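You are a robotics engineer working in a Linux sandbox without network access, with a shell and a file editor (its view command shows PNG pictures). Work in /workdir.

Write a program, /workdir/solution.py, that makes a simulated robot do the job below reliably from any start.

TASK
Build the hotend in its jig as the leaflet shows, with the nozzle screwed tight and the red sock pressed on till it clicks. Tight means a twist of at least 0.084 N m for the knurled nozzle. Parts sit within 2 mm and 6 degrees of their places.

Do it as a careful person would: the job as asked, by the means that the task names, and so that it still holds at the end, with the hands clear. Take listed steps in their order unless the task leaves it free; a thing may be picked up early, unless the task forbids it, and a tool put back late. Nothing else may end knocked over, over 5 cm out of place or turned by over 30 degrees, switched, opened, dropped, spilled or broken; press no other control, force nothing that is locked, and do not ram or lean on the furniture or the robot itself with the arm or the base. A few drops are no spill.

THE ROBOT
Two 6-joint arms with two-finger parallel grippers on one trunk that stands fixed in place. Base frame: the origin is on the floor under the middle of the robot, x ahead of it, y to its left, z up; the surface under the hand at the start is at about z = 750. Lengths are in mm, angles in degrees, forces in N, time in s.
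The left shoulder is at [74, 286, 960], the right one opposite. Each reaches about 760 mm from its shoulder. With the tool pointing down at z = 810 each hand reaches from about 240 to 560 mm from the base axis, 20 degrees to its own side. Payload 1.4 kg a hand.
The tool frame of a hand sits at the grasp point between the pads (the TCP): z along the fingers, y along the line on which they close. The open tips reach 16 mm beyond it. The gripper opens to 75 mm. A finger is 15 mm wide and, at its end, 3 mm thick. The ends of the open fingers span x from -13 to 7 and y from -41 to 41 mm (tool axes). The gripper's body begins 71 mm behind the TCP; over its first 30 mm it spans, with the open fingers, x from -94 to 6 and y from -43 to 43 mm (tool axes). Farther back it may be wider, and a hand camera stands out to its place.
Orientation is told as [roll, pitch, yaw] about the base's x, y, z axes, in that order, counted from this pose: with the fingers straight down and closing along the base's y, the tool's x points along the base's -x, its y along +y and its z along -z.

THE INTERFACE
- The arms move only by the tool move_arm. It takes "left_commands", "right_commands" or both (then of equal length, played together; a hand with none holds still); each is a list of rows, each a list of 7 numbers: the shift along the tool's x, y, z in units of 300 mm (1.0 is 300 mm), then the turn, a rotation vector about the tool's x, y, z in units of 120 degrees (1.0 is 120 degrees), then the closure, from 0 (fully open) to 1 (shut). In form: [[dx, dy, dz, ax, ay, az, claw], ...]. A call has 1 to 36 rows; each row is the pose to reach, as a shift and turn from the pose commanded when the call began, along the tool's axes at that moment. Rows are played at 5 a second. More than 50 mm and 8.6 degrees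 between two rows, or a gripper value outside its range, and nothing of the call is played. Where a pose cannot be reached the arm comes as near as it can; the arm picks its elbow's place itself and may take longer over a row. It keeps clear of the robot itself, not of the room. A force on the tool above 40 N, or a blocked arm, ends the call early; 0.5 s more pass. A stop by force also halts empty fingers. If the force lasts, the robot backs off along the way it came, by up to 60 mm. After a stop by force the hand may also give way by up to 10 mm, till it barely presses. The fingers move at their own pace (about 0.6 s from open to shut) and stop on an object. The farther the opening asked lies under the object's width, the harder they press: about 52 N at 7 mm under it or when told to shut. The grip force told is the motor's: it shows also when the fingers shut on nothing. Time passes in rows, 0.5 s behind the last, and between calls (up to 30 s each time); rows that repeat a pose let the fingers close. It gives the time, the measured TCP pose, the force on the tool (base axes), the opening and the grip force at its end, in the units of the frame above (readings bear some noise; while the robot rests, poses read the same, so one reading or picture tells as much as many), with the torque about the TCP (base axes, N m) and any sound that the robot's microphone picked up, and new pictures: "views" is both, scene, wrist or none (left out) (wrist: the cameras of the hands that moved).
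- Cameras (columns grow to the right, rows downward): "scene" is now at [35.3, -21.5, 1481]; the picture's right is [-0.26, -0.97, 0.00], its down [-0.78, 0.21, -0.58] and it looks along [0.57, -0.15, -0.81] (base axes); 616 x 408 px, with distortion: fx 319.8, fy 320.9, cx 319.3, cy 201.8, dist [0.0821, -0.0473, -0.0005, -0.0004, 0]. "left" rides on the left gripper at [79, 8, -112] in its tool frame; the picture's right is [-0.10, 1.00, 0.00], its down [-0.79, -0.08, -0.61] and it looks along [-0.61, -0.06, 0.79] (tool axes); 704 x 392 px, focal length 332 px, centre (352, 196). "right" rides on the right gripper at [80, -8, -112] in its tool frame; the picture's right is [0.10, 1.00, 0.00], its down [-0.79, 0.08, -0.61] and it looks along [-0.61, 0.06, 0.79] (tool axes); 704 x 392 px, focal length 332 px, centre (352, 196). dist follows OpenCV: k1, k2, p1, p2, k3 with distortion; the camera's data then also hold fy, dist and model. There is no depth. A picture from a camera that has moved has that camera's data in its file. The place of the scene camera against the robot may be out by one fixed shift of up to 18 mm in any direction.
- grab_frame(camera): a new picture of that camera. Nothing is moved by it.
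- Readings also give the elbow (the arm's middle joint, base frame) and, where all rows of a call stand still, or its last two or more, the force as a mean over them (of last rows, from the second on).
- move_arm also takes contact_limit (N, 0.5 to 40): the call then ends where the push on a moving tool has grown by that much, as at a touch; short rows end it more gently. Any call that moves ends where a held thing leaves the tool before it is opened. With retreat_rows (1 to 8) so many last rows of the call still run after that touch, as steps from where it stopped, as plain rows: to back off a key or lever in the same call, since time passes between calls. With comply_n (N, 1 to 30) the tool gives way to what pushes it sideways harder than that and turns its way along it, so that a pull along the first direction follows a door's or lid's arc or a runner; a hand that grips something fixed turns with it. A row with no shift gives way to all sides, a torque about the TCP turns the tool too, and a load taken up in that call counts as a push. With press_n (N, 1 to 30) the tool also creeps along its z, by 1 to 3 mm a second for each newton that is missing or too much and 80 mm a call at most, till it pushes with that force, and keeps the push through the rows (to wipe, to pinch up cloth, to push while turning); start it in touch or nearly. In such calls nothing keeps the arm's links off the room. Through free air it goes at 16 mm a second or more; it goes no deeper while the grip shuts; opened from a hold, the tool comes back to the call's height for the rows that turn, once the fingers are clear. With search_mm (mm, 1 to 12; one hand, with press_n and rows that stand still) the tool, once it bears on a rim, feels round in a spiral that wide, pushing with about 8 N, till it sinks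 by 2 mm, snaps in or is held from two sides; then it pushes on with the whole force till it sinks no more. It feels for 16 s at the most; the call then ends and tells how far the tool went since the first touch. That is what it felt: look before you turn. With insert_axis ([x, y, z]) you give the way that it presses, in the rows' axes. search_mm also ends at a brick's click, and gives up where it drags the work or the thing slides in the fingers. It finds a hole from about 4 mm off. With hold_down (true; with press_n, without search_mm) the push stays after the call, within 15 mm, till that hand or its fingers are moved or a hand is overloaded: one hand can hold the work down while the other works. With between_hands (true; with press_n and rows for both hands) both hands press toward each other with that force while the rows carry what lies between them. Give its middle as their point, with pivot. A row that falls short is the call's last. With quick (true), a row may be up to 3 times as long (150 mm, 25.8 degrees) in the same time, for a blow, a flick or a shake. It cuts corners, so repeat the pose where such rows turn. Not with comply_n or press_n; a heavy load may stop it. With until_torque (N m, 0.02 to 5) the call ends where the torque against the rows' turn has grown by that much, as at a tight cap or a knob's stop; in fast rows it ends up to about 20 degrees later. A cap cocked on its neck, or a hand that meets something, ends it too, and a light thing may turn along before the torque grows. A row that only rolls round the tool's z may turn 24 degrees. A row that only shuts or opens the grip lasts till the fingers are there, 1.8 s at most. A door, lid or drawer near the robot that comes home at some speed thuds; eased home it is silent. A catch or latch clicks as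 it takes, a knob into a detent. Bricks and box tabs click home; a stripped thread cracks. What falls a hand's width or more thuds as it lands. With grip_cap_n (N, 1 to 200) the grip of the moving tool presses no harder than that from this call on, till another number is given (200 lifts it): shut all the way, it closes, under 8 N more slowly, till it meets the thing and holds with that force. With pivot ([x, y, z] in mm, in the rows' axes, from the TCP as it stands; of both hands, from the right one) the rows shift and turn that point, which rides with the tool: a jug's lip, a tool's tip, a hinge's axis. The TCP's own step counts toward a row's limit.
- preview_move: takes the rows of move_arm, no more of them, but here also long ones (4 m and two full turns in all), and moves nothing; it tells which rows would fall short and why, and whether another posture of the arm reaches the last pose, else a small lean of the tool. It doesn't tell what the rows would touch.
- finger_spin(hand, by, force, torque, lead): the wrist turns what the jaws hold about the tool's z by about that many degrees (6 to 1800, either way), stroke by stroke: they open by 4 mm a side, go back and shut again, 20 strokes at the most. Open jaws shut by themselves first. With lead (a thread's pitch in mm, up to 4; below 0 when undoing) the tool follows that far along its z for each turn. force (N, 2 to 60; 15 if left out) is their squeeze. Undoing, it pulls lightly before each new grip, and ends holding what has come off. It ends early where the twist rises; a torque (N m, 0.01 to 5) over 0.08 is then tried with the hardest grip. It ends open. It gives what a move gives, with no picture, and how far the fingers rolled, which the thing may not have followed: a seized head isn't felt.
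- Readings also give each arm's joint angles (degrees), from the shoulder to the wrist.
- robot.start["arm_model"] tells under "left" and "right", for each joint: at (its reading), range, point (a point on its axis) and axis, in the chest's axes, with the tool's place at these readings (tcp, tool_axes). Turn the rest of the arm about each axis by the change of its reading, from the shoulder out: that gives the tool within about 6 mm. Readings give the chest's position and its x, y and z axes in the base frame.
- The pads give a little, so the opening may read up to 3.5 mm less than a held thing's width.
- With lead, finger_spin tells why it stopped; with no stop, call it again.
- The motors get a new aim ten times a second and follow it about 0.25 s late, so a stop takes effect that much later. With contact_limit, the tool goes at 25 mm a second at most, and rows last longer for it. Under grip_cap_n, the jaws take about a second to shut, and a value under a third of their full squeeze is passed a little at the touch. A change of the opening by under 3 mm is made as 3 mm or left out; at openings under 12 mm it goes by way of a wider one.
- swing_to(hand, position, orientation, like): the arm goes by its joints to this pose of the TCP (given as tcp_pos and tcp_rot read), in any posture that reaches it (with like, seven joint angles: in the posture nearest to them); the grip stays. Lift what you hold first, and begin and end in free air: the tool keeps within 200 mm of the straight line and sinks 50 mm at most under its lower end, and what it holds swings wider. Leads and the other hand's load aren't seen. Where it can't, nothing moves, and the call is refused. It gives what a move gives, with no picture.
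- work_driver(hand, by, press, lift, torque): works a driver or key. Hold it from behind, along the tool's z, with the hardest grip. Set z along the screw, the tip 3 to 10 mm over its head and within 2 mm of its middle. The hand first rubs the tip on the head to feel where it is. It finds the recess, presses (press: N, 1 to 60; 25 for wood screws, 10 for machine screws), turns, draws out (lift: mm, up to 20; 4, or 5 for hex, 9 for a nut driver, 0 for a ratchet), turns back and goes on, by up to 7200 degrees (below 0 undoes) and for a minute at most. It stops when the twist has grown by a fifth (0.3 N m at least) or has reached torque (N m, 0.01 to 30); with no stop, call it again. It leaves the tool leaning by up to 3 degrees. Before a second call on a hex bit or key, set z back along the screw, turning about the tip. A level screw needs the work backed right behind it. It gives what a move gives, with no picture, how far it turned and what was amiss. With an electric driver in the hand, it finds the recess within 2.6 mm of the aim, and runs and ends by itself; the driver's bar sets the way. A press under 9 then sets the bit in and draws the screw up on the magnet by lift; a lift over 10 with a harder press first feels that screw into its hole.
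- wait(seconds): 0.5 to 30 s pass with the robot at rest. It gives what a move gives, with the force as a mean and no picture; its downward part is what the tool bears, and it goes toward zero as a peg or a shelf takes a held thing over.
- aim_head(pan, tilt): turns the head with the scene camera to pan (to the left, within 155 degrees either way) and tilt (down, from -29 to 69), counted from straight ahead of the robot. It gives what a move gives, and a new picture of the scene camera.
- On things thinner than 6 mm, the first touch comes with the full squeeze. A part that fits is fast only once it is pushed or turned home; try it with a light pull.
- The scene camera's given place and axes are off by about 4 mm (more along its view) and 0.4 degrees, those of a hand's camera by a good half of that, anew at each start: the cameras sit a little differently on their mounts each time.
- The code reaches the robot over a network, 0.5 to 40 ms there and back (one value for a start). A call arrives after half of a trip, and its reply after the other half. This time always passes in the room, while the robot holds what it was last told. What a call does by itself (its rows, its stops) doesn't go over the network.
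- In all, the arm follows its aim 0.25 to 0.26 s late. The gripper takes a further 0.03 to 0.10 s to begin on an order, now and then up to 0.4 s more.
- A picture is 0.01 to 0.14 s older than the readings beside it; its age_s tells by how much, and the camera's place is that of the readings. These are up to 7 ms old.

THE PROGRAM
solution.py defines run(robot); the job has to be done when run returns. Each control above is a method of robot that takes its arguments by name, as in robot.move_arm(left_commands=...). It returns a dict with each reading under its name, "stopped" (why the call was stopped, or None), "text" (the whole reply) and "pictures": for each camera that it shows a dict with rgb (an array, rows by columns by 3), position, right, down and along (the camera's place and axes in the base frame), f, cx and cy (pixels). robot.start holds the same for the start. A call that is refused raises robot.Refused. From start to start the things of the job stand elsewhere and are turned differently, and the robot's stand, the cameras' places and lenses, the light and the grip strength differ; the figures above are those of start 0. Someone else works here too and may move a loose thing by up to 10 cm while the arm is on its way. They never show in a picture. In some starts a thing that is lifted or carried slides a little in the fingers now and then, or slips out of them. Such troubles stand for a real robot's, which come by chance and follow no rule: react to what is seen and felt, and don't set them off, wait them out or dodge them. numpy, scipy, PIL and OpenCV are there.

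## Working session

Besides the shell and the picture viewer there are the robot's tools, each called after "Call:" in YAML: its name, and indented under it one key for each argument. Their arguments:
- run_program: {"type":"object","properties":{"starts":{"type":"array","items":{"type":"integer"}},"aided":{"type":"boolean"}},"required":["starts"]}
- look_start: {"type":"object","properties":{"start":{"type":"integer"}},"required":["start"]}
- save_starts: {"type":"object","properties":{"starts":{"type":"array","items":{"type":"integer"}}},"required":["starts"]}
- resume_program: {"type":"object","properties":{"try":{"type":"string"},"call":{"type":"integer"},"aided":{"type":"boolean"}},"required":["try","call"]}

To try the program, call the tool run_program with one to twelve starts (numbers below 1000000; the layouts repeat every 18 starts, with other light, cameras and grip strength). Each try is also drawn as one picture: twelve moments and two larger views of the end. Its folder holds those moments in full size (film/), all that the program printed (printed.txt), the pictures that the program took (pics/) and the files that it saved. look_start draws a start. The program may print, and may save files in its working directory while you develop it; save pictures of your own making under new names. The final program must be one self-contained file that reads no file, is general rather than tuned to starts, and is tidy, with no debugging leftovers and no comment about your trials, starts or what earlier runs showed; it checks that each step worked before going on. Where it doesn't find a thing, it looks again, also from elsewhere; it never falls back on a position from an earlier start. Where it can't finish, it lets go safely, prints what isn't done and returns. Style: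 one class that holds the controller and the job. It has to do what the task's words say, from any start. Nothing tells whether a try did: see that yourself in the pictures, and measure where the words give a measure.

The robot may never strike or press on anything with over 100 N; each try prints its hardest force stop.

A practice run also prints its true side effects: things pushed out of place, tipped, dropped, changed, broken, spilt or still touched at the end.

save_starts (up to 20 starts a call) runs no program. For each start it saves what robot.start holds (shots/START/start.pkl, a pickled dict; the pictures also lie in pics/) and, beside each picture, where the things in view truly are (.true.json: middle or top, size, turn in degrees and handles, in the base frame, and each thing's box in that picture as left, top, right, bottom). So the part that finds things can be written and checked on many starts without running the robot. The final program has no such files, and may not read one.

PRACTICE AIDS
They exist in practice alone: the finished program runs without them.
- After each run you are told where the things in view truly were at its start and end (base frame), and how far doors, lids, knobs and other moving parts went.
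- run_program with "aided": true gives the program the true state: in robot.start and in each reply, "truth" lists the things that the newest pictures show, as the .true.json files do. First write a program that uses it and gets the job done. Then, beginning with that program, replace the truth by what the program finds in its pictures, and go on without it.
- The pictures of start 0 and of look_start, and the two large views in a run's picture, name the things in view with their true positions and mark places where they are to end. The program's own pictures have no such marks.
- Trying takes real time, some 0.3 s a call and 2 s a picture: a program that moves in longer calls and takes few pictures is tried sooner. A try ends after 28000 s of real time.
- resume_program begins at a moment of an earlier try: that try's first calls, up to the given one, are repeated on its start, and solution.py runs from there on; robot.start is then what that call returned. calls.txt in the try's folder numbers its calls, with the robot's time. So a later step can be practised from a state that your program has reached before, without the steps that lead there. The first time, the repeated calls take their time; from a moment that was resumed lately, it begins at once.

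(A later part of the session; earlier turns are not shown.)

```bash
cd /workdir; cat src/f_plan.py src/e_search.py src/b_shapes.py
```

```text
from e_search import *

OPENING = 75.0
# support, seat: the part it sits on and where. entry, short, proud: how far above the seat it first meets a rim, is
# let go and comes to rest. ways: equal ways round. grips: closing direction, width and point on the part.
# bites: how far the fingertips reach past that point. squeeze: the grip force. cant: the forward tilt with which
# its edge catches the rim of its seat as it slides ahead.
Part = namedtuple('Part', 'support seat entry short proud ways grips bites squeeze cant')
PARTS = {
    'cooler': Part('jig', (0, 7.9, 15.5), 12, 0, 0, 2, [(0, 22, (0, 0, 38)), (90, 28, (0, 0, 38))], (7, 4), 25, 4),
    'shroud': Part('cooler', (0, -7.05, 15.4), 32, 0, 0, 1, [(a, 37, (0, 3, 20)) for a in (90, 270)], (8, 4), 20, 0),
    'fan': Part('shroud', (0, -12.7, 2.7), 26, 9, 0, 1,
                [(a, w, (0, 0, 24)) for a, w in ((0, 10), (90, 30), (180, 10), (270, 30))], (5, 3), 15, 0),
    'ring': Part('cooler', (0, 0, 44.5), 3.5, 0, 0, 36, [(0, 18, (0, 0, 6))], (3.5, 2), 20, -5),
    'core': Part('ring', (0, 0, 6), 4, 0, 0, 36, [(0, 20, (0, 0, 10.5))], (5, 3), 25, 5),
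    'nozzle': Part('core', (0, 0, -14.3), 30.1, 10, 6, 36, [(0, 12.6, (0, 0, 34.5))], (3.5, 2), 40, 0),
    'sock': Part('core', (0, 0, 5.8), 19, 5, 1, 36, [(0, 26, (0, 0, 15))], (7, 4), 5, 0),
}
# Grips from the side, for a part that lies so that its usual ones are out of the question.
SPARE_GRIPS = {'shroud': [(a, 42, (x, 0, 13)) for a in (0, 180) for x in (-14, 14)], 'nozzle': [(0, 5.2, (0, 0, z)) for z in (10, 19)]}
Grasp = namedtuple('Grasp', 'pose width gap cost')


def hand_pose(position, yaw=0.0, pitch=0.0):
    """A tool pose: fingers down, leaned by `pitch` about the closing line, then turned about the vertical."""
    return frame(position, turn(Z, yaw) @ turn(Y, pitch) @ DOWN)


def finger_points(width):
    heights = np.array([16, 12, 7, 1, -5, -11, -20, -30, -42, -52])
    back, thick = (np.interp(-heights, [-16, 11, 42, 62], sizes) for sizes in ([-7.5, -30, -62, -90], [2.9, 7.6, 20.4, 27]))
    return np.concatenate([np.c_[6.2 + (back - 6.2) * share, side * (width / 2 + thick * out), heights] for side in (1, -1)
                           for share, out in ((0, 0), (0, 1), (0.33, 0.7), (0.67, 0.4), (1, 0.2))])


def lattice(*sides):
    return np.stack(np.meshgrid(*sides), -1).reshape(-1, len(sides))


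BODY = np.r_[lattice(np.linspace(-94, 6, 5), np.linspace(-45, 45, 5), [-64, -100]),
             lattice([20, 45], [0], [-118]), lattice([72, 100], [-22, 0, 22], [-108, -142])]


def grasps_of(name):
    """The ways of holding a part, each with a price."""
    part, corners, grasps = PARTS[name], SHAPES[name].corners, []
    for direction, width, point in part.grips + SPARE_GRIPS.get(name, []):
        spare = (direction, width, point) not in part.grips
        for pitch in [*range(-140, -39, 10), *range(40, 141, 10)] if spare else range(-160, 161, 5):
            for rank, bite in enumerate(part.bites):
                pose = hand_pose(point, direction, pitch) @ frame([2, 0, bite - 16])
                x, y, z = apply(inverse(pose), corners).T
                if not ((np.abs(y) > width / 2 + 1) & (z < 18) & (x < 6.5) & (x > 0.9 * z - 23)).any():
                    grasps += [Grasp(pose, width, gap, 0.5 * rank + cost + 3 * spare) for gap, cost in ((12, 0), (6, 0.7))]
    return grasps


def ways_round(name, pose):
    """The poses in which a part looks the same as in this one."""
    ways = PARTS[name].ways
    return np.array([pose @ upright(0 * Z, yaw) for yaw in np.arange(ways) * 360 / ways])


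def stages_of(name, terrain):
    """Poses on the free bench before the tray in which a part can be put down, each with a price for its risk."""
    spots = lattice(np.arange(260, np.clip(terrain.tray[0] - 105, 300, 370), 30), np.arange(-200, 201, 40), [BENCH])
    rings = circle(1, 0)[None] * np.array([0, 15, 30, 45])[:, None, None]
    blocked = np.array([terrain.above(spot + rings, 3).min() < -1 for spot in spots])
    spots = [spots[(np.linalg.norm(spots[:, :2] - [330, y], axis=1) + 1000 * blocked).argmin()] for y in (-50, 50)]
    return [(shifted(pose, spot), 3 if k else 0) for spot in spots
            for k, rest in enumerate(LOOKS[name].rests) for pose in resting(name, rest, 20)]


class Terrain:
    """What the hand has to keep clear of: the known things as a height map, and the gear behind them as a wall."""
    CORNER, SIZE, MARGINS = np.array([100, -600]), (1200, 700), (0, 1, 3, 7)

    def __init__(self, poses, without):
        self.tray, self.jig = (poses.get(name, frame(X * 400))[:3, 3] for name in FLOORS)
        heights = np.full(self.SIZE, BENCH, np.float32)
        heights[:, int(self.tray[0] + 70 - self.CORNER[0]):] = BENCH + 5
        triangles = [triangle for name, pose in poses.items() if name not in without
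                     for triangle in apply(pose, SHAPES[name].triangles)]
        for triangle in sorted(triangles, key=lambda triangle: triangle[:, 2].max()):
            cv2.fillConvexPoly(heights, np.int32((triangle[:, :2] - self.CORNER) * 8), float(triangle[:, 2].max()), shift=3)
        self.heights = [cv2.dilate(heights, cv2.getStructuringElement(cv2.MORPH_ELLIPSE, (2 * m + 1,) * 2)) for m in self.MARGINS]

    def above(self, points, level=0):
        """How far points lie above the map, as widened by the margin of that level."""
        cells = np.clip((points[..., :2] - self.CORNER + 0.5).astype(int), 0, np.array(self.SIZE[::-1]) - 1)
        return points[..., 2] - self.heights[level][cells[..., 1], cells[..., 0]]

    def before_wall(self, points):
        lean = np.maximum(points[..., 2] - BENCH - 55, 0) * 0.45
        wall = np.where(np.abs(points[..., 1] - self.jig[1]) < 100, max(self.tray[0], self.jig[0]), self.tray[0]) + 62
        wall = wall + np.where(np.abs(points[..., 1] - self.tray[1]) < 110, np.minimum(lean, 35), lean)
        return np.where(points[..., 2] < BENCH + 30, 30, wall - points[..., 0])

    def cost(self, hand, poses, joints, widths):
        """A price for holding the tool at each of these poses; about 10 and more where it would touch."""
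        def placed(points):
            return points @ poses[:, :3, :3].transpose(0, 2, 1) + poses[:, None, :3, 3]

        shut = finger_points(0)
        tips = placed(shut + (finger_points(1) - shut) * widths[:, None, None])
        wrist = spins(Z, SIDES[hand] * joints[:, 0]) @ spins(Y, joints[:, 1:4].sum(1) - np.pi)
        motor = placed(-TCP_FROM_WRIST[None]) + lattice([-30, 105], [-30, 30], [-33, 45]) @ wrist.transpose(0, 2, 1)
        body = np.concatenate([placed(BODY), motor], 1)
        cost = 0
        for level, (weight, need) in enumerate(((4, 0.3), (1, 0.8), (0.4, 1.3))):
            cost = cost + weight * np.clip(need - self.above(tips, level).min(1), 0, 4)
        lowest, nearest = self.above(body, 3).min(1), self.before_wall(np.concatenate([body, tips], 1)).min(1)
        trunk = np.where((np.abs(body[..., 1]) < 220) & (body[..., 2] < 950), 185 - body[..., 0], 0).max(1)
        return cost + (np.maximum(trunk, 0) / 6) ** 2 + (np.maximum(12 - lowest, 0) / 4) ** 2 + (np.maximum(15 - nearest, 0) / 10) ** 2
from e_belief import *

BENCH = 750.0
AREA = np.stack(np.meshgrid(np.arange(200, 680, 2.5), np.arange(-520, 440, 2.5), [BENCH]), -1)[:, :, 0]
# material: what marks a thing out, at `centre`, over about `radius`. least: the score that it has in poor light.
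# par: the score that other things can reach. rests, props: the turns about x and y in which it can lie on a flat top,
# and on a rim or in a holder.
Looks = namedtuple('Looks', 'material centre radius least par rests props')
LOOKS = {
    'tray': Looks(BLUE, (0, 0, 5), 45, 2.0, 2.45, [(0, 0)], []),
    'jig': Looks(GREY, (0, 0, 18), 38, 1.85, 2.1, [(0, 0)], []),
    'shroud': Looks(TEAL, (0, 0, 13), 19, 1.9, 2.15, [(0, 0), (90, 0), (-90, 0), (180, 0), (0, 90), (0, -90)], []),
    'sock': Looks(RED, (0, 0, 11), 13, 1.9, 2.4, [(0, 0), (0, 90), (0, 180)], []),
    'core': Looks(COPPER, (0, 0, 9), 9, 1.75, 2.2, [(0, 0), (0, 90), (0, 180)], [(0, 25)]),
    'cooler': Looks(METAL, (0, 0, 28), 17, 1.9, 2.1, [(0, 0), (97.5, 0), (0, 97.5)], []),
    'fan': Looks(BLACK, (0, 0, 15), 13, 1.9, 2.45, [(0, 0), (90, 0), (-90, 0)], []),
    'ring': Looks(WHITE, (0, 0, 5), 9, 1.55, 2.4, [(0, 0), (0, 90)], []),
    'nozzle': Looks(BRASS, (0, 0, 35), 6, 1.7, 2.25, [(0, 82.5)], [(0, 0), (0, 98)]),
}
# The trays' and jigs' tops on which a part may lie: half length, half width and height.
FLOORS = {'tray': (158, 46, 4), 'jig': (45, 35, 15.5)}
ROUND = ('ring', 'core', 'nozzle', 'sock')
NOZZLE_HOLDER = (-108, -18)
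# Levels of trust in a thing's place: how far its best fit scored above par.
LOST, LIKELY, SURE, CERTAIN = -1.0, -0.25, 0.0, 0.2


def upright(position, yaw=0.0):
    return frame(position, turn(Z, yaw))


def resting(name, rest, step):
    """The poses, `step` degrees apart, in which a thing lies that way with its centre over the origin."""
    rotation = turn(X, rest[0]) @ turn(Y, rest[1])
    low = 0 if name in FLOORS else (SHAPES[name].corners @ rotation[2]).min()
    pose = frame(-np.r_[rotation[:2] @ LOOKS[name].centre, low], rotation)
    yaws = np.arange(-180, 0, step) if name == 'tray' else np.arange(0, 360, step)
    return [upright(0 * Z, yaw) @ pose for yaw in (yaws[:1] if name in ROUND and rest[1] % 180 == 0 else yaws)]


def rest_spread(name, pose, across, yaw):
    """The covariance of a thing that is taken to rest at a pose."""
    rise, tilt = (0.2, 0.1) if name in FLOORS else (2.5, 7) if name == 'nozzle' else (1.5, 4)
    return about(pose[:3, :3] @ LOOKS[name].centre, spread(across, across, rise, tilt, tilt, yaw))


def reach_of_sight(name):
    return 500 if name in FLOORS else 310


def patches(view, name, others, odds):
    """The places of the bench at which a thing's colour stands out most, weighed by their odds, the best first."""
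    looks, maps = LOOKS[name], view.maps[:, PAD:-PAD, PAD:-PAD]
    colour = np.sqrt(maps[2 + looks.material]) * (np.hypot(maps[0], maps[1]) if looks.material == METAL else 1)
    for shape, pose in others:
        for triangle in view.project(apply(pose, shape.triangles)):
            cv2.fillConvexPoly(colour, np.int32(triangle), 0)
    places = AREA + Z * looks.centre[2] * (0.3 if name == 'nozzle' else 1)
    seen = apply(view.room, places)
    flat = cv2.remap(colour, np.float32(view.project(seen)), None, cv2.INTER_LINEAR)
    inner, outer = (cv2.GaussianBlur(flat, (0, 0), share * looks.radius / 2.5) for share in (0.55, 1.6))
    strength = (inner - 0.8 * outer) * odds * (np.linalg.norm(seen, axis=2) < reach_of_sight(name))
    found = []
    while strength.max() > max([0.04] + [0.3 * peak for peak, _ in found]) and len(found) < 5:
        found.append((strength.max(), places.reshape(-1, 3)[strength.argmax()]))
        strength[np.linalg.norm(places - found[-1][1], axis=2) < 1.3 * looks.radius + 4] = 0
    return [place for _, place in found]


def search(view, name, shape, place, others, floor):
    """Fits of a thing lying in any of its ways about a place, each with the resting pose that it began from.
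    `floor` tells the height of a place."""
    looks, eye, guesses = LOOKS[name], inverse(view.room)[:3, 3], []

    def lying(pose, through):
        spot = eye + (through - eye) * (floor(through) + apply(pose, looks.centre)[2] - eye[2]) / (through - eye)[2]
        return shifted(pose, [*spot[:2], floor(spot)])

    reach = (0.5 * looks.radius + 5) * view.focal / max(apply(view.room, place)[2], 50) * {'tray': 2.5, 'nozzle': 2}.get(name, 1)
    for rest in looks.rests + looks.props:
        tried = []
        for pose in resting(name, rest, 5 if name == 'tray' else 15):
            expected = view.room @ lying(pose, place)
            outline = view.outline(shape, expected, others, 100)
            if outline[3] > 0.4 and len(outline[0]) > 20:
                score, shift = view.slide(outline, expected, reach)
                tried.append((score, lying(pose, apply(inverse(view.room), shift @ apply(expected, looks.centre)))))
        guesses += sorted(tried, key=lambda guess: -guess[0])[:3]
    guesses.sort(key=lambda guess: -guess[0])
    axes = block_diag(*[view.room[:3, :3]] * 2)
    for score, pose in guesses[:6]:
        if score > max(0.3, 0.7 * guesses[0][0]):
            expected = view.room @ pose
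            covariance = axes @ rest_spread(name, pose, 2, 6) @ axes.T + about((view.room - expected)[:3, 3], view.doubt)
            fit = match(view, shape, expected, covariance, others, 12)
            if fit.share > 0.4:
                yield fit, pose


def hub_contrast(view, seen):
    """How much paler than its frame the fan's hub is on the side that faces the camera."""
    face = 5 * np.sign(inverse(seen)[1, 3])
    rings = np.array(on_edge([circle(radius, face, 15) for radius in (2, 3.5, 11, 14)]))
    brightness = cv2.remap(view.colour[..., 2], np.float32(view.project(apply(seen, rings))), None, cv2.INTER_LINEAR)
    return np.median(brightness[:2]) - np.median(brightness[2:])
from a_geo import *

METAL, GREY, BLACK, TEAL, WHITE, COPPER, BRASS, RED, BLUE, PLAIN = range(10)


def moved(loops, x, y=0.0):
    return [loop + [x, y, 0] for loop in loops]


def on_edge(loops):
    return [loop[:, [0, 2, 1]] for loop in loops]


def tube(outer, inner, low, high):
    return lathe((outer, low), (outer, high), (inner, high), (inner, low))


def cut_wall(height, gap, front, back, half=18.5, radius=12.5, centre=16.7):
    """A wall of the shroud, with its round opening that is cut through to the top."""
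    start = np.arcsin(gap / 2 / radius)
    inner = [(radius * np.sin(a), centre + radius * np.cos(a)) for a in np.linspace(start, 2 * np.pi - start, 17)]
    inner = [(gap / 2, height), *inner, (-gap / 2, height)]
    outer = [(half, height)] * 4 + [(half, 0)] * 5 + [(0, 0)] + [(-half, 0)] * 5 + [(-half, height)] * 4
    return capped(*[np.array([[x, front, z], [u, front, w], [u, back, w], [x, back, z]])
                    for (x, z), (u, w) in zip(inner, outer)])


def fingers(width):
    cuts = ((16, 5.6, -7.2, 2.6, 0.1), (-10.7, 5.65, -29.8, 7.37, 0.83), (-42, 6.1, -58.7, 20, 3), (-62, 6.1, -90, 27, 3))
    return Shape(*[(PLAIN, capped(*[np.array([[edge, side * width / 2, z], [back, side * (width / 2 + inner), z],
                                              [back, side * (width / 2 + inner + 2), z],
                                              [edge, side * (width / 2 + outer), z]])
                                    for z, edge, back, outer, inner in cuts])) for side in (1, -1)],
                 (PLAIN, moved(slab(100, 104, -80, -62), -44)))


# Each shape stands on z = 0, the way up that it has in the hotend, with the fan's side toward -y.
SHAPES = {
    'jig': Shape(
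        (GREY, slab(90, 70, 1.3, 15.5)), (GREY, slab(30, 5, 30, 45, 27.3)), (PLAIN, slab(58, 8.7, 15, 15.6, -27.3)),
        (GREY, [oblong(length, width, z, 7.8, corner) for length, width, z, corner in (
            (50.2, 44.2, 15.5, 2.5), (50.2, 44.2, 30.7, 2.5), (36.8, 31.5, 30.7, 0.3), (36.8, 31.5, 28, 0.3), (1, 1, 28, 0.3))]),
        (BLACK, lathe((8, 28.05), (0, 28.05), y=7.8))),
    'tray': Shape(
        (BLUE, [oblong(319.4 - 2 * inset, 95.6 - 2 * inset, z, 0, 7 - inset) for inset, z in (
            (0, 0.8), (0, 8.4), (0.3, 9.1), (0.9, 9.6), (1.6, 9.6), (2.2, 9.1), (2.5, 8.4), (2.5, 4))] + [oblong(1, 1, 4, 0, 0.3)]),
        (PLAIN, moved(tube(11, 8.1, 4, 16.2), 125)), (PLAIN, moved(tube(9.1, 6.5, 4, 8.2), -80, 18)),
        (PLAIN, moved(tube(6.2, 3.5, 4, 26), -108, -18)),
        (PLAIN, moved([oblong(36.6, 16.2, 4), oblong(36.6, 16.2, 10.3), oblong(31.7, 11.4, 10.3), oblong(31.7, 11.4, 4)], 5))),
    'cooler': Shape(
        (METAL, lathe((0, 0), (6.5, 0), (6.5, 12.6))), (METAL, slab(36, 30, 12.6, 15, 0, 1.75)),
        *[(METAL, slab(28, 22, 42.5 - 3.62 * k, 44.6 - 3.62 * k, 0, 1.75)) for k in range(8)], (PLAIN, slab(22, 16, 15, 43.6)),
        (METAL, lathe((5.7, 44.6), (5.7, 47.6), (2.8, 47.6))), (PLAIN, lathe((2.8, 47.6), (2.8, 44.7), (0, 44.7)))),
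    'shroud': Shape(
        (TEAL, cut_wall(26.8, 14.5, 17.9, 21)), (TEAL, cut_wall(26.8, 14.5, -7.6, -4.3)), (TEAL, cut_wall(22.8, 21.7, -21, -17.8)),
        *[(TEAL, moved(slab(4.2, 22.2, 0, 26.8, 6.8), 16.4 * side)) for side in (1, -1)],
        *[(TEAL, moved(slab(3.2, 10.2, 0, 22.8, -12.7), 16.9 * side)) for side in (1, -1)], (TEAL, slab(30.6, 10.2, 0, 2.8, -12.7))),
    'fan': Shape((BLACK, on_edge(slab(30, 30, -5, 5, 15, 3))), (METAL, on_edge(lathe((5.8, -5.1), (0, -5.1), y=15)))),
    'ring': Shape((WHITE, lathe((5.9, 0), (9, 0), (9, 9.9), (5.9, 9.9))), (PLAIN, lathe((5.9, 9.9), (5.9, 0)))),
    'core': Shape((COPPER, lathe((3.6, 0), (5.5, 0), (5.5, 4), (10, 4), (10, 15.7), (3.6, 15.7))), (PLAIN, lathe((3.6, 15.7), (3.6, 0)))),
    'nozzle': Shape((METAL, lathe((0, 0), (2.6, 0), (2.6, 30.1))),
                    (BRASS, lathe((2.6, 30.1), (6.45, 30.1), (6.45, 38.5), (2.9, 38.5), (2.9, 40.6), (0.5, 44), (0, 44)))),
    'sock': Shape((RED, lathe((10.2, 0), (13, 0), (13, 21.8), (4, 21.8))), (PLAIN, lathe((4, 21.8), (4, 19), (10.2, 19), (10.2, 0)))),
}
```

```bash
cd /workdir; cat devjob.py lg.py dv.py solution.py
```

```text
"dev subclass: logging, truth"
import sys; sys.path.insert(0,'/workdir/src')
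from g_job import *
import g_job,pickle,copy,time,traceback
np.set_printoptions(precision=1,suppress=True,linewidth=200)
NAMES={'hotend jig':'jig','hotend tray':'tray','finned cooler':'cooler','fan shroud':'shroud','small fan':'fan','insulator ring':'ring','heater core':'core','knurled nozzle':'nozzle','silicone sock':'sock'}
def d6(v): return np.r_[v[:3],np.degrees(v[3:])]
def slim(b):
    b=copy.deepcopy(b); b.covariance=b.covariance.astype(np.float32); return b
class Spy:
    def __init__(s,robot,job):
        s.r,s.job,s.n=robot,job,0; s.start=robot.start; s.Refused=robot.Refused
    def __getattr__(s,name):
        def call(**kw):
            s.n+=1; r=getattr(s.r,name)(**kw); s.job.called(name,kw,r); return r
        return call
class Stop(BaseException): pass
class Dev(Assembler):
    until=None
    def __init__(s,robot):
        s.out=open('log.txt','w'); s.looks_log=[]; s.truth={}; s.t0=time.time(); s.pending=None; s.setbacks=0
        s.take(robot.start); Assembler.__init__(s,Spy(robot,s)); g_job.print=s.printed
    def printed(s,text): s.say('PRINT',text)
    def say(s,*a): print(*a,file=s.out,flush=True)
    def take(s,r):
        for t in r.get('truth',[]):
            if t['name'] in NAMES: s.truth[NAMES[t['name']]]=t
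    def called(s,name,kw,r):
        s.take(r); s.lastr=r
        if r.get('time',0)>s.max_time: raise Stop
        hand=kw.get('hand') or ('left' if 'left_commands' in kw else 'right' if 'right_commands' in kw else None)
        if hand and 'time' in r: s.pending=(name,hand,{k:v for k,v in kw.items() if k not in('hand','views','position','orientation','like') and 'commands' not in k})
    def note(s,r):
        Assembler.note(s,r)
        if s.pending:
            name,h,kw=s.pending; s.pending=None; T=s.belief.pose(h)
            extra=[l for l in r['text'].split('\n') if l.strip() and not l.startswith(('time','left_','right_','chest','head pan')) and 'joints allow' not in l and 'stop' not in l]
            s.say(f"#{s.robot.n} t={r['time']:.0f} {name[:5]} {h[0]} {T[:3,3]} ypr={Rotation.from_matrix(T[:3,:3]@DOWN).as_euler('ZYX',degrees=True).round()} F={np.round(r.get(h+'_mean force',r[h+'_force'])).astype(int)} tz={r[h+'_torque'][2]} w={r[h+'_width']} g={r[h+'_finger_force']:.0f}",kw or '',r['stopped'] or '',*extra)
    def look(s):
        v=Assembler.look(s); hand=s.hand; v.n=s.robot.n; p={k:x for k,x in s.lastr['pictures'][hand].items() if k!='rgb'}
        s.looks_log.append(dict(n=v.n,hand=hand,pic=p,white=s.white[hand],width=s.width(hand),belief=slim(s.belief),trust=dict(s.trust),truth=dict(s.truth),seen=[NAMES.get(t['name']) for t in s.lastr.get('truth',[])],fits=[]))
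        return v
    def vs(s,name):
        t=s.truth.get(name); T=s.belief.pose(name)
        if not t: return f'at {s.centre(name)}'
        c=apply(T,Z*SHAPES[name].corners[:,2].max()/2)
        return f"vs truth {c-t['centre']} yaw {np.degrees(np.arctan2(T[1,0],T[0,0])):.0f}/{t['yaw']:.0f} tilt {np.degrees(np.arccos(min(1,T[2,2]))):.0f}/{t['tilt']}"
    def track(s,view,name,*a):
        before=s.belief.pose(name); sc=Assembler.track(s,view,name,*a); T=s.belief.pose(name)
        if sc is not None:
            s.looks_log[-1]['fits'].append((name,sc,s.belief.relative(name,view.camera)[0]))
            s.say(f'   #{view.n} {name} {sc:.2f} moved {d6(offset(T,before))}',s.vs(name))
        return sc
    def seek(s,view,name,places=None):
        t=time.process_time(); was=s.trust[name]; r=Assembler.seek(s,view,name,places)
        if r: s.say(f'   #{view.n} SEEK {name} {s.trust[name]:.2f} beat {was:.2f} {time.process_time()-t:.0f}s',s.vs(name)); s.looks_log[-1]['fits'].append((name,s.trust[name],s.belief.relative(name,view.camera)[0]))
        else: s.say(f'   #{view.n} noseek {name} {time.process_time()-t:.0f}s')
        return r
    def face_label(s,view):
        seen=s.belief.relative('fan',view.camera)[0]; s.say(f'   #{view.n} HUB {hub_contrast(view,seen):.2f} side {unit(inverse(seen)[:3,3])[1]:.2f}'); return Assembler.face_label(s,view)
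    def plan(s,name):
        t=time.process_time(); r=Assembler.plan(s,name); e=lambda T:Rotation.from_matrix(T[:3,:3]@DOWN).as_euler('ZYX',degrees=True).round()
        s.say('PLAN',name,r[0],np.array(s.total),f'w{r[1].width}+{r[1].gap}',e(r[2]),e(r[3]),'' if r[4] is None else f'STAGE {r[4][:3,3]}',f'{time.process_time()-t:.0f}s'); return r
    def stroke(s):
        r=Assembler.stroke(s); s.say('STROKE',r[0],r[1],r[2][0],r[2][-1]); return r
    def follow(s,hand,poses,*a,**k):
        Assembler.follow(s,hand,poses,*a,**k); n=s.held()
        if n and sys._getframe(1).f_code.co_name=='insert': s.err(n)
    def confirm(s,name,proud):
        try: Assembler.confirm(s,name,proud)
        finally:
            t,j=s.truth.get(name),s.truth.get('jig')
            if t and j: s.say('SEATED',name,s.belief.parents[name],'est',(inverse(s.seat_of(name))@s.belief.pose(name))[:3,3],'true',turn(Z,-j['yaw'])@(np.array(t['centre'])-[*j['centre'][:2],0]),t['foot_top_z'][0],'tilt',t['tilt'],'yaw',(t['yaw']-j['yaw']+180)%360-180)
    def advance(s):
        step=s.held() or s.undone()[0]; s.checkpoint(str(s.robot.n)); s.say('STEP',step,'held' if s.held() else '',f'#{s.robot.n}')
        if s.until and s.until(s): raise Stop
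        Assembler.advance(s)
    def attempt(s,*a):
        ok=Assembler.attempt(s,*a); s.setbacks+=not ok
        if s.setbacks>s.max_setbacks: raise Stop
        return ok
    max_setbacks=6; max_time=1500
    def save(s):
        pickle.dump(s.looks_log,open('looks.pkl','wb')); print('calls',s.robot.n,'real %.0f cpu %.0f'%(time.time()-s.t0,time.process_time()),'setbacks',s.setbacks,'left',s.undone())
    def guard(s,f):
        try: f()
        except Stop: pass
        except Exception: s.say(traceback.format_exc()); print(traceback.format_exc()[-400:])
        s.save()
    def err(s,name):
        seat=s.seat_of(name); T=inverse(seat)@s.belief.pose(name); R=seat[:3,:3]; st=360/PARTS[name].ways; e=np.r_[R@T[:3,3],np.degrees(R@T[:3,2])[:2],(np.degrees(np.arctan2(T[1,0],T[0,0]))+st/2)%st-st/2]; s.say('      ERR',name,e); return e
    def checkpoint(s,tag,**kw):
        pickle.dump(({k:v for k,v in s.__dict__.items() if k not in('robot','out','looks_log','lastr','until')},s.robot.n,kw),open(f'cp_{tag}.pkl','wb'))
    @classmethod
    def restore(c,robot,path):
        s=c.__new__(c); d,n,s.kw=pickle.load(open(path,'rb')); s.__dict__.update(d); s.robot=Spy(robot,s); s.robot.n=n; s.out=open('log.txt','w'); s.looks_log=[]; s.t0=time.time(); s.take(robot.start); s.setbacks=0; g_job.print=s.printed; return s
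    def carry_on(s):
        while s.undone():
            if not s.attempt(s.advance): s.attempt(s.back_off)
        for h in SIDES: s.park(h)
"brief log: python lg.py run start [from to]"
import sys,re
f=f'/workdir/runs/{int(sys.argv[1]):03d}_start{sys.argv[2]}/log.txt'; L=open(f).read().split('\n')
if len(sys.argv)>3:
    a,b=int(sys.argv[3]),int(sys.argv[4]); n=0
    for l in L:
        m=re.match(r'\s*#(\d+)',l); n=int(m.group(1)) if m else n
        if a<=n<=b: print(re.sub(r' +',' ',l).replace('[ ','[')[:200])
else:
    out=''; n=0
    for l in L:
        m=re.match(r'\s*#(\d+)',l); n=int(m.group(1)) if m else n
        if 'ERR' in l: out+=' %d:'%n+','.join(l.split('[')[1].strip(' ]').split()[:3])
        elif not m and l.strip() and 'CHECKP' not in l: out+='\n#%d '%n+re.sub(r' +',' ',l)[:200]
        elif m and l.startswith('#') and re.search(r'g=\d+\s+(\{.*?\})?\s*[a-zA-Z]',l): out+='\n'+l.split()[0]+' '+re.sub(r'.*g=\d+\s+(\{.*?\})?\s*','',l)[:150]+'\n'
    print(out)
"dev helpers"
import sys; sys.path.insert(0,'/workdir/src')
from g_job import *
import pickle,time,glob,copy
np.set_printoptions(precision=2,suppress=True,linewidth=200)
def d6(v): return np.r_[v[:3],np.degrees(v[3:])]
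def looks(run,s):
    d=glob.glob(f'/workdir/runs/{int(run):03d}_start{s}')[0]; L=pickle.load(open(d+'/looks.pkl','rb'))
    F=sorted([f for f in glob.glob(d+'/pics/*.png') if '/000_' not in f and 'scene' not in f],key=lambda f:int(f.split('/')[-1].split('_')[0]))
    for l,f in zip(L[::-1],F[::-1]): l['file']=f
    for l in L:
        if 'belief' in l and not hasattr(l['belief'],'flex'): l['belief'].flex=dict.fromkeys(SIDES,np.zeros(6))
    return L
def byn(run,s): return {l['n']:l for l in looks(run,s)}
def view(l):
    v=View({**l['pic'],'rgb':cv2.imread(l['file'])[:,:,::-1]},l['white']); v.hand=l['hand']; v.camera=(v.hand,'camera'); v.fingers=fingers(l['width']); return v
COL=dict(tray=(255,255,0),jig=(0,255,255),cooler=(255,0,255),shroud=(0,255,0),fan=(0,128,255),ring=(0,0,255),core=(255,128,0),nozzle=(255,255,255),sock=(0,255,255))
def show(l,z=1,fits=None,crop=None,gamma=.8):
    v=view(l); im=cv2.resize((255*(v.rgb[:,:,::-1]/255.)**gamma).astype(np.uint8),None,fx=z,fy=z,interpolation=cv2.INTER_CUBIC); T=[]
    for name,sc,P in {f[0]:f for f in (l['fits'] if fits is None else fits)}.values():
        U=(v.trace(v.outline(SHAPES[name],P,[],400),P)[1]+.5)*z
        for u in U: cv2.circle(im,(int(u[0]),int(u[1])),0,COL[name])
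        if len(U): T.append((f'{name[:3]}{sc:.2f}',U.mean(0),COL[name]))
    im=np.ascontiguousarray(im[::-1,::-1])
    for t,u,c in T: cv2.putText(im,t,(int(im.shape[1]-u[0])+8,int(im.shape[0]-u[1]-12)),0,.4,c,1)
    if crop: im=np.ascontiguousarray(im[int(crop[1]*z):int(crop[3]*z),int(crop[0]*z):int(crop[2]*z)])
    cv2.putText(im,str(l['n']),(3,14),0,0.5,(0,255,255),1); return im
def grid(ims,w=2):
    h,ww=max(i.shape[0] for i in ims),max(i.shape[1] for i in ims); ims=[np.pad(i,((0,h-i.shape[0]),(0,ww-i.shape[1]),(0,0))) for i in ims]; ims+=[0*ims[0]]*(-len(ims)%w)
    cv2.imwrite('/workdir/v/a.png',np.vstack([np.hstack(ims[i:i+w]) for i in range(0,len(ims),w)]))
if __name__=='__main__':
    L=byn(sys.argv[1],sys.argv[2]); N=[int(a) for a in sys.argv[3:] if a.isdigit()]
    if '-z' in sys.argv: grid([show(L[n],2,crop=(232,110,472,330)) for n in N],3)
    else: grid([show(L[n]) for n in N])
import sys; sys.path.insert(0,'/workdir')
from devjob import *
def run(robot):
    j=Dev(robot)
    def main():
        j.attempt(j.survey); j.carry_on()
    j.guard(main)
```

```bash
cd /workdir; for s in 36 37 46 48; do echo "=== $s"; python3 lg.py 31 $s; done
```

```text
=== 36

#30 STEP cooler #30
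#38 PLAN cooler right [3.3 0.1 0.1 0. ] w28+12 [ 16. -16. -1.] [ 8. -15. -0.] 0s
#51 STEP cooler held #51
#51 PLAN cooler right [3.1 0. 0.1 0. ] w28+12 [ 16. -15. -1.] [ 8. -15. -0.] 0s 63:-0.2,-0.2,12.1 66:-2.,-0.2,3.9 68:-2.,0.4,-0.5
#73 SEATED cooler jig est [0. 0. 0.] true [ 0.1 8.1 790. ] 766.0 tilt 0 yaw -1.0
#73 STEP shroud #73
#82 PLAN shroud right [3.5 0.2 0.2 0. ] w37+12 [ 4. -26. -0.] [ 8. -25. -0.] 0s
#89 PRINT Setback: the shroud is not where it was
#92 STEP shroud #92
#100 PLAN shroud right [4. 0.3 0.2 0. ] w37+12 [ 3. -25. -0.] [ 8. -25. -0.] 0s
#114 STEP shroud held #114
#114 PLAN shroud right [3.7 0. 0.2 0. ] w37+12 [ 3. -25. -0.] [ 8. -25. 0.] 0s 125:-0.4,-0.1,26.9 126:-1.4,1.,22.1 127:-1.2,-0.6,16.7 128:-1.5,-0.4,11.1 129:-1.3,-0.3,4.8 130:-1.1,0.5,0.5
#135 SEATED shroud cooler est [0. 0. 0.] true [ 0.1 1. 795. ] 781.0 tilt 0 yaw -1.0
#135 STEP fan #135
#144 PLAN fan right [3.5 0.3 0.2 0. ] w30+12 [ 4. -26. 1.] [ 8. -25. -0.] 0s
#157 STEP fan held #157
#157 PLAN fan right [3.2 0. 0.2 0. ] w30+12 [ 4. -26. 0.] [ 8. -25. -0.] 0s 170:-2.2,-0.2,19.7 171:-1.5,-0.4,19.2 174:-0.3,0.4,11.9 176:-0.4,0.7,6.9
#181 SEATED fan shroud est [0. 0. 0.] true [ 0.3 -12.2 799. ] 784.0 tilt 1 yaw 1.0
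#181 STEP ring #181
#190 PLAN ring right [3.8 0.2 0.1 0. ] w18+12 [ 10. -18. -0.] [ -2. -15. -0.] 0s
#203 STEP ring held #203
#203 PLAN ring right [3.6 0. 0.1 0. ] w18+12 [ 20. -18. -1.] [ -2. -16. 0.] 0s 215:-3.1,-1.1,2.2 220:1.1,-0.9,-0.5
#225 SEATED ring cooler est [0. 0. 0.] true [ 1.1 7.9 815. ] 810.0 tilt 0 yaw -18.0
#225 STEP core #225
#234 PLAN core right [3.7 0.5 0.2 0. ] w20+12 [ 9. -31. -0.] [ -2. -25. -0.] 0s
#249 STEP core held #249
#249 PLAN core right [3.2 0. 0.2 0. ] w20+12 [ 8. -31. -0.] [ -2. -26. 0.] 0s 261:-1.4,0.7,-0.7
#266 SEATED core ring est [0. 0. 0.] true [ 0.1 8.1 824. ] 816.0 tilt 0 yaw 152.0
#266 STEP nozzle #266
#274 PLAN nozzle right [3.5 0.3 0.2 0. ] w12.6+12 [ 29. -26. -0.] [ -2. -20. -0.] 0s
#288 STEP nozzle held #288
#288 PLAN nozzle right [3.2 0. 0.2 0. ] w12.6+12 [ 40. -25. -0.] [ -3. -22. 1.] 1s 299:9.,-1.5,32.6 304:9.7,0.3,30.1 310:6.3,0.1,29.5 314:8.2,-0.1,29.8 320:8.3,-0.7,31.9 324:12.5,0.1,31.7 330:-4.7,0.2,22.2 331:-2.9,1.4,15.3 332:-3.9,0.,9.
#337 SEATED nozzle core est [-0. 0. 6.] true [ 0.1 8.1 830. ] 808.0 tilt 0 yaw -36.0
#337 STEP screw #337
#337 STROKE right -5 92 -82
#443 stopped in row 17 (right hand): the torque grew by the amount asked; the commanded pose is now the measured one

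#458 stopped in row 3 (right hand): the torque grew by the amount asked; the commanded pose is now the measured one

#461 STEP sock #461
#469 PLAN sock right [4. 0.6 0.3 0. ] w26+12 [ 48. -31. -1.] [ -2. -31. -0.] 0s
#484 STEP sock held #484
#484 PLAN sock right [3.4 0. 0.4 0. ] w26+12 [ 38. -32. -1.] [-12. -32. -0.] 0s 497:-2.1,1.3,12.7 498:-1.1,-0.4,8.3 499:-0.1,0.1,2.8
#504 SEATED sock core est [ 0. -0. 1.] true [ -0. 8.1 834. ] 823.0 tilt 0 yaw -62.0
#504 STEP press #504
#518 heard: snap

=== 37

#30 STEP cooler #30
#38 PLAN cooler right [3.3 0.1 0.2 0. ] w28+12 [ 71. -10. -1.] [ 68. -10. -0.] 0s
#51 stopped in row 7 (right hand): the held thing left the tool; the commanded pose is now the measured one

#51 PRINT Setback: the cooler slipped out of the fingers
#54 STEP cooler #54
#57 STEP cooler #57
#64 PLAN cooler right [3.3 0.1 0.2 0. ] w28+12 [ 69. -10. -1.] [ 68. -10. -0.] 0s
#76 STEP cooler held #76
#76 PLAN cooler right [3.2 0. 0.2 0. ] w28+12 [ 69. -10. -0.] [ 68. -10. 0.] 0s 88:-1.2,-0.7,5.7 89:-1.6,0.1,1.2 91:-0.6,-0.3,1.
#96 SEATED cooler jig est [0. 0. 0.] true [ 0.2 7.6 790. ] 766.0 tilt 0 yaw -180.0
#96 STEP shroud #96
#104 PLAN shroud right [3.4 0.2 0.2 0. ] w37+12 [ 15. -21. -0.] [ 68. -20. -0.] 0s
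#116 STEP shroud held #116
#116 PLAN shroud right [3.2 0. 0.2 0. ] w37+12 [ 15. -21. -0.] [ 68. -20. -0.] 0s 127:-0.5,0.7,26.3 128:-0.3,-0.7,20. 129:-1.,0.3,14. 130:-1.1,0.1,7.6 131:-0.6,-1.4,3.1 132:-0.4,0.1,-0.5
#137 SEATED shroud cooler est [0. 0. 0.] true [ -0.4 0.9 795. ] 781.0 tilt 0 yaw 1.0
#137 STEP fan #137
#163 PLAN fan right [3.6 0.3 0.3 0. ] w30+12 [ -4. -26. 0.] [ 69. -25. -0.] 0s
#177 STEP fan held #177
#177 PLAN fan right [3.3 0. 0.3 0. ] w30+12 [ -3. -26. -0.] [ 69. -25. -0.] 0s 189:-0.9,0.6,19.7 190:0.9,-0.6,18.8 195:-0.1,1.3,16.2 197:-0.,-0.4,11.8 198:-0.1,-0.3,5.9
#203 SEATED fan shroud est [0. 0. 0.] true [ -0.5 -12.1 799. ] 784.0 tilt 1 yaw 0.0
#203 STEP ring #203
#215 PLAN ring right [4. 0.2 0.2 0. ] w18+12 [ 36. -21. -1.] [ 58. -20. -0.] 0s
#229 STEP ring held #229
#229 PLAN ring right [3.8 0. 0.3 0. ] w18+12 [ 36. -21. 0.] [ 59. -20. -1.] 0s 241:-0.1,-0.4,-1.1
#246 SEATED ring cooler est [0. 0. 0.] true [ 0.2 7.6 815. ] 810.0 tilt 0 yaw -49.0
#246 STEP core #246
#255 PLAN core right [3.7 0.5 0.2 0. ] w20+12 [ 20. -29. -0.] [ -1. -25. -0.] 0s
#270 STEP core held #270
#270 PLAN core right [3.3 0. 0.3 0. ] w20+12 [ 19. -28. -0.] [ -1. -27. -0.] 0s 281:-1.,-0.,0.3
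#286 SEATED core ring est [0. 0. 0.] true [ 0.2 7.6 824. ] 816.0 tilt 0 yaw -91.0
#286 STEP nozzle #286
#295 PLAN nozzle left [6.4 0.5 3. 0. ] w12.6+12 [59. 7. -5.] [-52. -75. 1.] 0s
#307 STEP nozzle held #307
#307 PLAN nozzle left [8.7 0. 0.3 5.4] w12.6+12 [60. 7. -3.] [-40. 7. 0.] STAGE [293.4 62.3 752.6] 7s
#316 STEP nozzle #316
#324 PLAN nozzle right [5.6 0.9 1.7 0. ] w12.6+12 [-40. 24. 0.] [ 39. -60. -1.] 1s
#339 STEP nozzle held #339
#339 PLAN nozzle right [4.7 0. 1.7 0. ] w12.6+12 [-38. 24. 2.] [ 38. -60. 1.] 0s 349:3.,-0.7,29. 354:2.3,1.2,29.8 356:3.5,0.5,27.1 361:2.9,2.1,29.2 366:2.3,0.6,29.3 370:2.4,2.6,29.4 376:-0.4,-0.7,21.5 377:-1.6,0.3,14.8 378:-1.7,-0.6,9.2
#383 SEATED nozzle core est [ 0. -0. 6.] true [ -0.2 8.5 830. ] 808.0 tilt 0 yaw -144.0
#383 STEP screw #383
#383 STROKE right 0 110 -64
#492 stopped in row 20 (right hand): the torque grew by the amount asked; the commanded pose is now the measured one

#507 stopped in row 3 (right hand): the torque grew by the amount asked; the commanded pose is now the measured one

#510 STEP sock #510
#518 PLAN sock right [4.2 0.7 0.5 0. ] w26+12 [ 40. -36. -1.] [ 29. -35. -0.] 0s
#528 PRINT Setback: the fingers did not close on the sock as meant
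#531 STEP sock #531
#540 PLAN sock right [6.1 0.7 0.5 0. ] w26+12 [ 39. -37. -0.] [ 29. -35. -0.] 0s
#555 STEP sock held #555
#555 PLAN sock right [5.5 0. 0.5 0. ] w26+12 [ 39. -36. 0.] [-32. -37. -0.] 0s 566:-1.,-0.3,13.5 567:-0.8,2.2,9.6 568:0.8,0.2,9.6 573:2.2,2.2,9.8 578:-1.2,0.9,5.6
#583 SEATED sock core est [-0. -0. 1.] true [ 0.2 7.6 834. ] 823.0 tilt 0 yaw -145.0
#583 STEP press #583
#593 heard: snap

=== 46

#30 STEP cooler #30
#38 PLAN cooler right [3.4 0.2 0.2 0. ] w28+12 [ 5. -16. -0.] [-36. -15. -0.] 0s
#51 STEP cooler held #51
#51 PLAN cooler right [3.2 0. 0.2 0. ] w28+12 [ 5. -16. 0.] [-36. -15. 0.] 0s 63:1.7,0.3,17.2 68:-1.6,0.7,4.2 70:-0.9,-0.1,-0.
#75 SEATED cooler jig est [0. 0. 0.] true [ 0.2 7.8 790. ] 766.0 tilt 0 yaw -180.0
#75 STEP shroud #75
#84 PLAN shroud right [3.7 0.4 0.3 0. ] w37+12 [ 2. -26. -0.] [-36. -25. -0.] 0s
#99 STEP shroud held #99
#99 PLAN shroud right [3.3 0. 0.3 0. ] w37+12 [ 2. -26. -1.] [-36. -25. -0.] 0s 110:-0.6,0.5,27. 111:-1.4,-0.3,20.2 112:-1.,-0.3,13.8 113:-0.6,-0.8,8.7 114:-0.9,-0.3,3.6 115:-0.7,0.3,-0.
#120 SEATED shroud cooler est [0. 0. 0.] true [ 0.2 1.4 795. ] 781.0 tilt 0 yaw 1.0
#120 STEP fan #120
#129 PLAN fan right [4.2 0.7 0.5 0. ] w30+12 [ 0. -37. -0.] [-36. -35. 0.] 0s
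#142 STEP fan held #142
#142 PLAN fan right [3.5 0. 0.5 0. ] w30+12 [ 0. -37. 0.] [-37. -37. -0.] 0s 155:-1.9,-0.5,19.9 156:-1.3,0.2,19.8 161:1.5,0.8,15.1 163:-0.7,1.,9.4
#168 SEATED fan shroud est [0. 0. 0.] true [ 0. -11.4 799. ] 784.0 tilt 1 yaw -1.0
#168 STEP ring #168
#177 PLAN ring left [6.8 0.2 0.1 3.5] w18+12 [-111. -4. 1.] [-50. -5. 0.] STAGE [320. -40. 750.] 7s
#189 STEP ring held #189
#189 PLAN ring left [6.7 0. 0.2 3.5] w18+12 [-111. -5. 1.] [-130. -1. 0.] STAGE [320. -40. 750.] 6s
#199 STEP ring #199
#208 PLAN ring right [3.5 0.1 0.3 0. ] w18+12 [-0. -6. -0.] [-47. -5. -0.] 1s
#220 STEP ring held #220
#220 PLAN ring right [3.4 0. 0.4 0. ] w18+12 [-0. -7. 0.] [113. -1. -0.] 1s 230:-2.,-0.3,2.1 235:-0.6,1.1,-1.8
#240 SEATED ring cooler est [0. 0. 0.] true [ -0.4 8.6 815. ] 810.0 tilt 0 yaw 132.0
#240 STEP core #240
#249 PLAN core right [5. 1.1 0.8 0. ] w20+12 [ 41. -48. -4.] [ 43. -45. 0.] 0s
#264 STEP core held #264
#264 PLAN core right [3.9 0. 0.9 0. ] w20+12 [ 49. -47. -1.] [ 44. -47. -0.] 0s 277:-0.5,0.1,-0.8
#282 SEATED core ring est [0. 0. 0.] true [ 0.4 9.2 824. ] 816.0 tilt 0 yaw 42.0
#282 STEP nozzle #282
#291 PLAN nozzle left [19.3 12.4 2.7 0. ] w12.6+6 [81. 5. -8.] [-67. -75. 0.] 10s
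#299 PRINT Setback: the fingers did not close on the nozzle as meant
#302 STEP nozzle #302
#310 PLAN nozzle left [18. 3.3 0.2 7.4] w5.2+6 [-96. -1. -3.] [-40. -2. 0.] STAGE [346.6 -62.3 752.6] 9s
#324 STEP nozzle held #324
#324 PLAN nozzle left [14.7 0. 0.2 7.4] w5.2+6 [-96. -1. -3.] [-39. -3. 0.] STAGE [346.6 -62.3 752.6] 9s
#334 STEP nozzle #334
#343 PLAN nozzle right [7.3 0.9 1.4 0. ] w12.6+12 [143. 26. 0.] [-17. -55. 0.] 0s
#353 STEP nozzle held #353
#353 PLAN nozzle right [6.3 0. 1.3 0. ] w12.6+12 [142. 27. -2.] [-16. -55. -1.] 1s 363:0.2,-0.7,23.3 364:-1.2,-0.3,17.4 365:-0.7,-0.3,10.9 367:0.7,0.5,7.6
#372 SEATED nozzle core est [ 0. -0. 6.] true [ 0.2 7.8 830. ] 808.0 tilt 0 yaw -70.0
#372 STEP screw #372
#372 STROKE right -5 122 -52
#474 stopped in row 23 (right hand): the torque grew by the amount asked; the commanded pose is now the measured one

#490 stopped in row 3 (right hand): the torque grew by the amount asked; the commanded pose is now the measured one

#493 STEP sock #493
#501 PLAN sock left [5.6 1.2 1.4 0. ] w26+12 [-57. -51. 2.] [-48. -51. 1.] 0s
#513 STEP sock held #513
#513 PLAN sock left [4.5 0. 1.5 0. ] w26+12 [-47. -52. 2.] [-49. -54. 2.] 0s 526:-1.1,1.7,13.2 527:2.2,-1.,11.7 531:0.4,0.,10.7 533:-0.1,-0.6,10.2 536:2.3,-1.9,10.2 542:-0.6,1.2,6.3
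#546 SEATED sock core est [-0. 0. 1.] true [ -0.5 7.2 834. ] 823.0 tilt 0 yaw 58.0
#546 STEP press #546
#557 heard: snap

=== 48

#30 STEP cooler #30
#38 PLAN cooler right [3.4 0.2 0.2 0. ] w28+12 [111. -10. -2.] [107. -10. 0.] 0s
#52 STEP cooler held #52
#52 PLAN cooler right [3.2 0. 0.2 0. ] w28+12 [111. -9. -1.] [107. -10. -0.] 0s 64:-0.7,-0.3,6.2 65:-1.,-0.5,1.2 66:-0.8,-0.5,-0.4
#71 SEATED cooler jig est [0. 0. 0.] true [ 0.4 8.2 790. ] 766.0 tilt 0 yaw -179.0
#71 STEP shroud #71
#80 PLAN shroud right [7.6 2.5 1.4 0. ] w37+6 [ 90. -45. -0.] [-73. -45. -0.] 0s
#95 STEP shroud held #95
#95 PLAN shroud right [5.1 0. 1.4 0. ] w37+6 [ 89. -45. 0.] [-73. -45. 0.] 0s 108:-1.1,-0.3,26.8 109:-0.6,0.,21.3 110:-1.,0.,15.8 111:-0.3,0.3,9.4 112:-0.4,0.5,3.7 113:-1.4,0.3,-0.2
#118 SEATED shroud cooler est [0. 0. 0.] true [ -0.7 1.2 795. ] 781.0 tilt 0 yaw 0.0
#118 STEP fan #118
#127 PLAN fan left [6.7 0.2 0.2 3.3] w30+12 [ -1. -26. 0.] [-90. -25. 0.] STAGE [320. -40. 750.] 4s
#141 STEP fan held #141
#141 PLAN fan left [6.5 0. 0.2 3.3] w30+12 [ -1. -26. 0.] [-90. -25. -0.] STAGE [320. -40. 750.] 4s
#151 STEP fan #151
#160 PLAN fan right [3.3 0.1 0.2 0. ] w30+12 [ 90. -10. -0.] [106. -10. 0.] 0s
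#172 STEP fan held #172
#172 PLAN fan right [3.2 0. 0.2 0. ] w30+12 [ 90. -11. -1.] [106. -10. -0.] 0s 184:-0.9,-0.6,20. 185:-0.9,0.1,14.6 186:-1.5,-0.1,9.2
#191 SEATED fan shroud est [0. 0. 0.] true [ -0.6 -12.4 799. ] 784.0 tilt 1 yaw -180.0
#191 STEP ring #191
#200 PLAN ring left [7. 2.2 1.3 0. ] w18+12 [ 23. -32. -0.] [-43. -30. 0.] 0s
#214 STEP ring held #214
#214 PLAN ring left [4.2 0. 0.7 0. ] w18+12 [-67. -32. 0.] [-43. -32. -1.] 0s 227:-0.2,-0.2,0.8 232:1.,-0.9,-0.4
#237 SEATED ring cooler est [0. 0. 0.] true [ 0.1 7.3 815. ] 810.0 tilt 0 yaw -174.0
#237 STEP core #237
#246 PLAN core left [4.3 0.7 0.6 0. ] w20+12 [ -2. -42. 0.] [-43. -35. 0.] 0s
#257 STEP core held #257
#257 PLAN core left [3.6 0. 0.6 0. ] w20+12 [ -2. -43. 0.] [-43. -37. -0.] 0s 270:0.4,1.6,-0.2
#275 SEATED core ring est [0. 0. 0.] true [ 0.1 7.3 824. ] 816.0 tilt 0 yaw -31.0
#275 STEP nozzle #275
#288 PLAN nozzle left [13.9 1.2 0.2 5.3] w5.2+6 [101. -2. -0.] [40. -2. 0.] STAGE [346.6 62.3 752.6] 10s
#301 STEP nozzle held #301
#301 PLAN nozzle left [12.7 0. 0.2 5.3] w5.2+6 [102. -2. -5.] [40. -3. 0.] STAGE [346.6 62.3 752.6] 9s
#310 STEP nozzle #310
#318 PLAN nozzle left [5.3 1.2 1.1 0. ] w12.6+12 [-140. 31. -3.] [-54. -50. 0.] 1s
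#331 STEP nozzle held #331
#331 PLAN nozzle left [4.1 0. 1.1 0. ] w12.6+12 [-141. 32. -4.] [-53. -50. -0.] 1s 344:0.8,-1.6,27.5 345:-1.,1.2,20. 346:-1.2,1.5,12.9 347:-1.1,0.9,5.8
#352 SEATED nozzle core est [0. 0. 6.] true [ -0.5 8.5 830. ] 808.0 tilt 0 yaw 61.0
#352 STEP screw #352
#352 STROKE right -5 110 -64
#460 stopped in row 18 (right hand): the torque grew by the amount asked; the commanded pose is now the measured one

#475 stopped in row 3 (right hand): the torque grew by the amount asked; the commanded pose is now the measured one

#478 STEP sock #478
#486 PLAN sock left [4.1 0.5 0.6 0. ] w26+12 [-56. -35. 2.] [-44. -36. -0.] 0s
#499 STEP sock held #499
#499 PLAN sock left [3.6 0. 0.6 0. ] w26+12 [ 36. -34. -1.] [-44. -35. -0.] 0s 510:0.4,0.8,13.5 511:-0.9,1.,8.2 512:-0.5,0.6,4.2
#517 SEATED sock core est [0. 0. 1.] true [ 0.4 8.2 834. ] 823.0 tilt 0 yaw -96.0
#517 STEP press #517
#532 heard: snap
```

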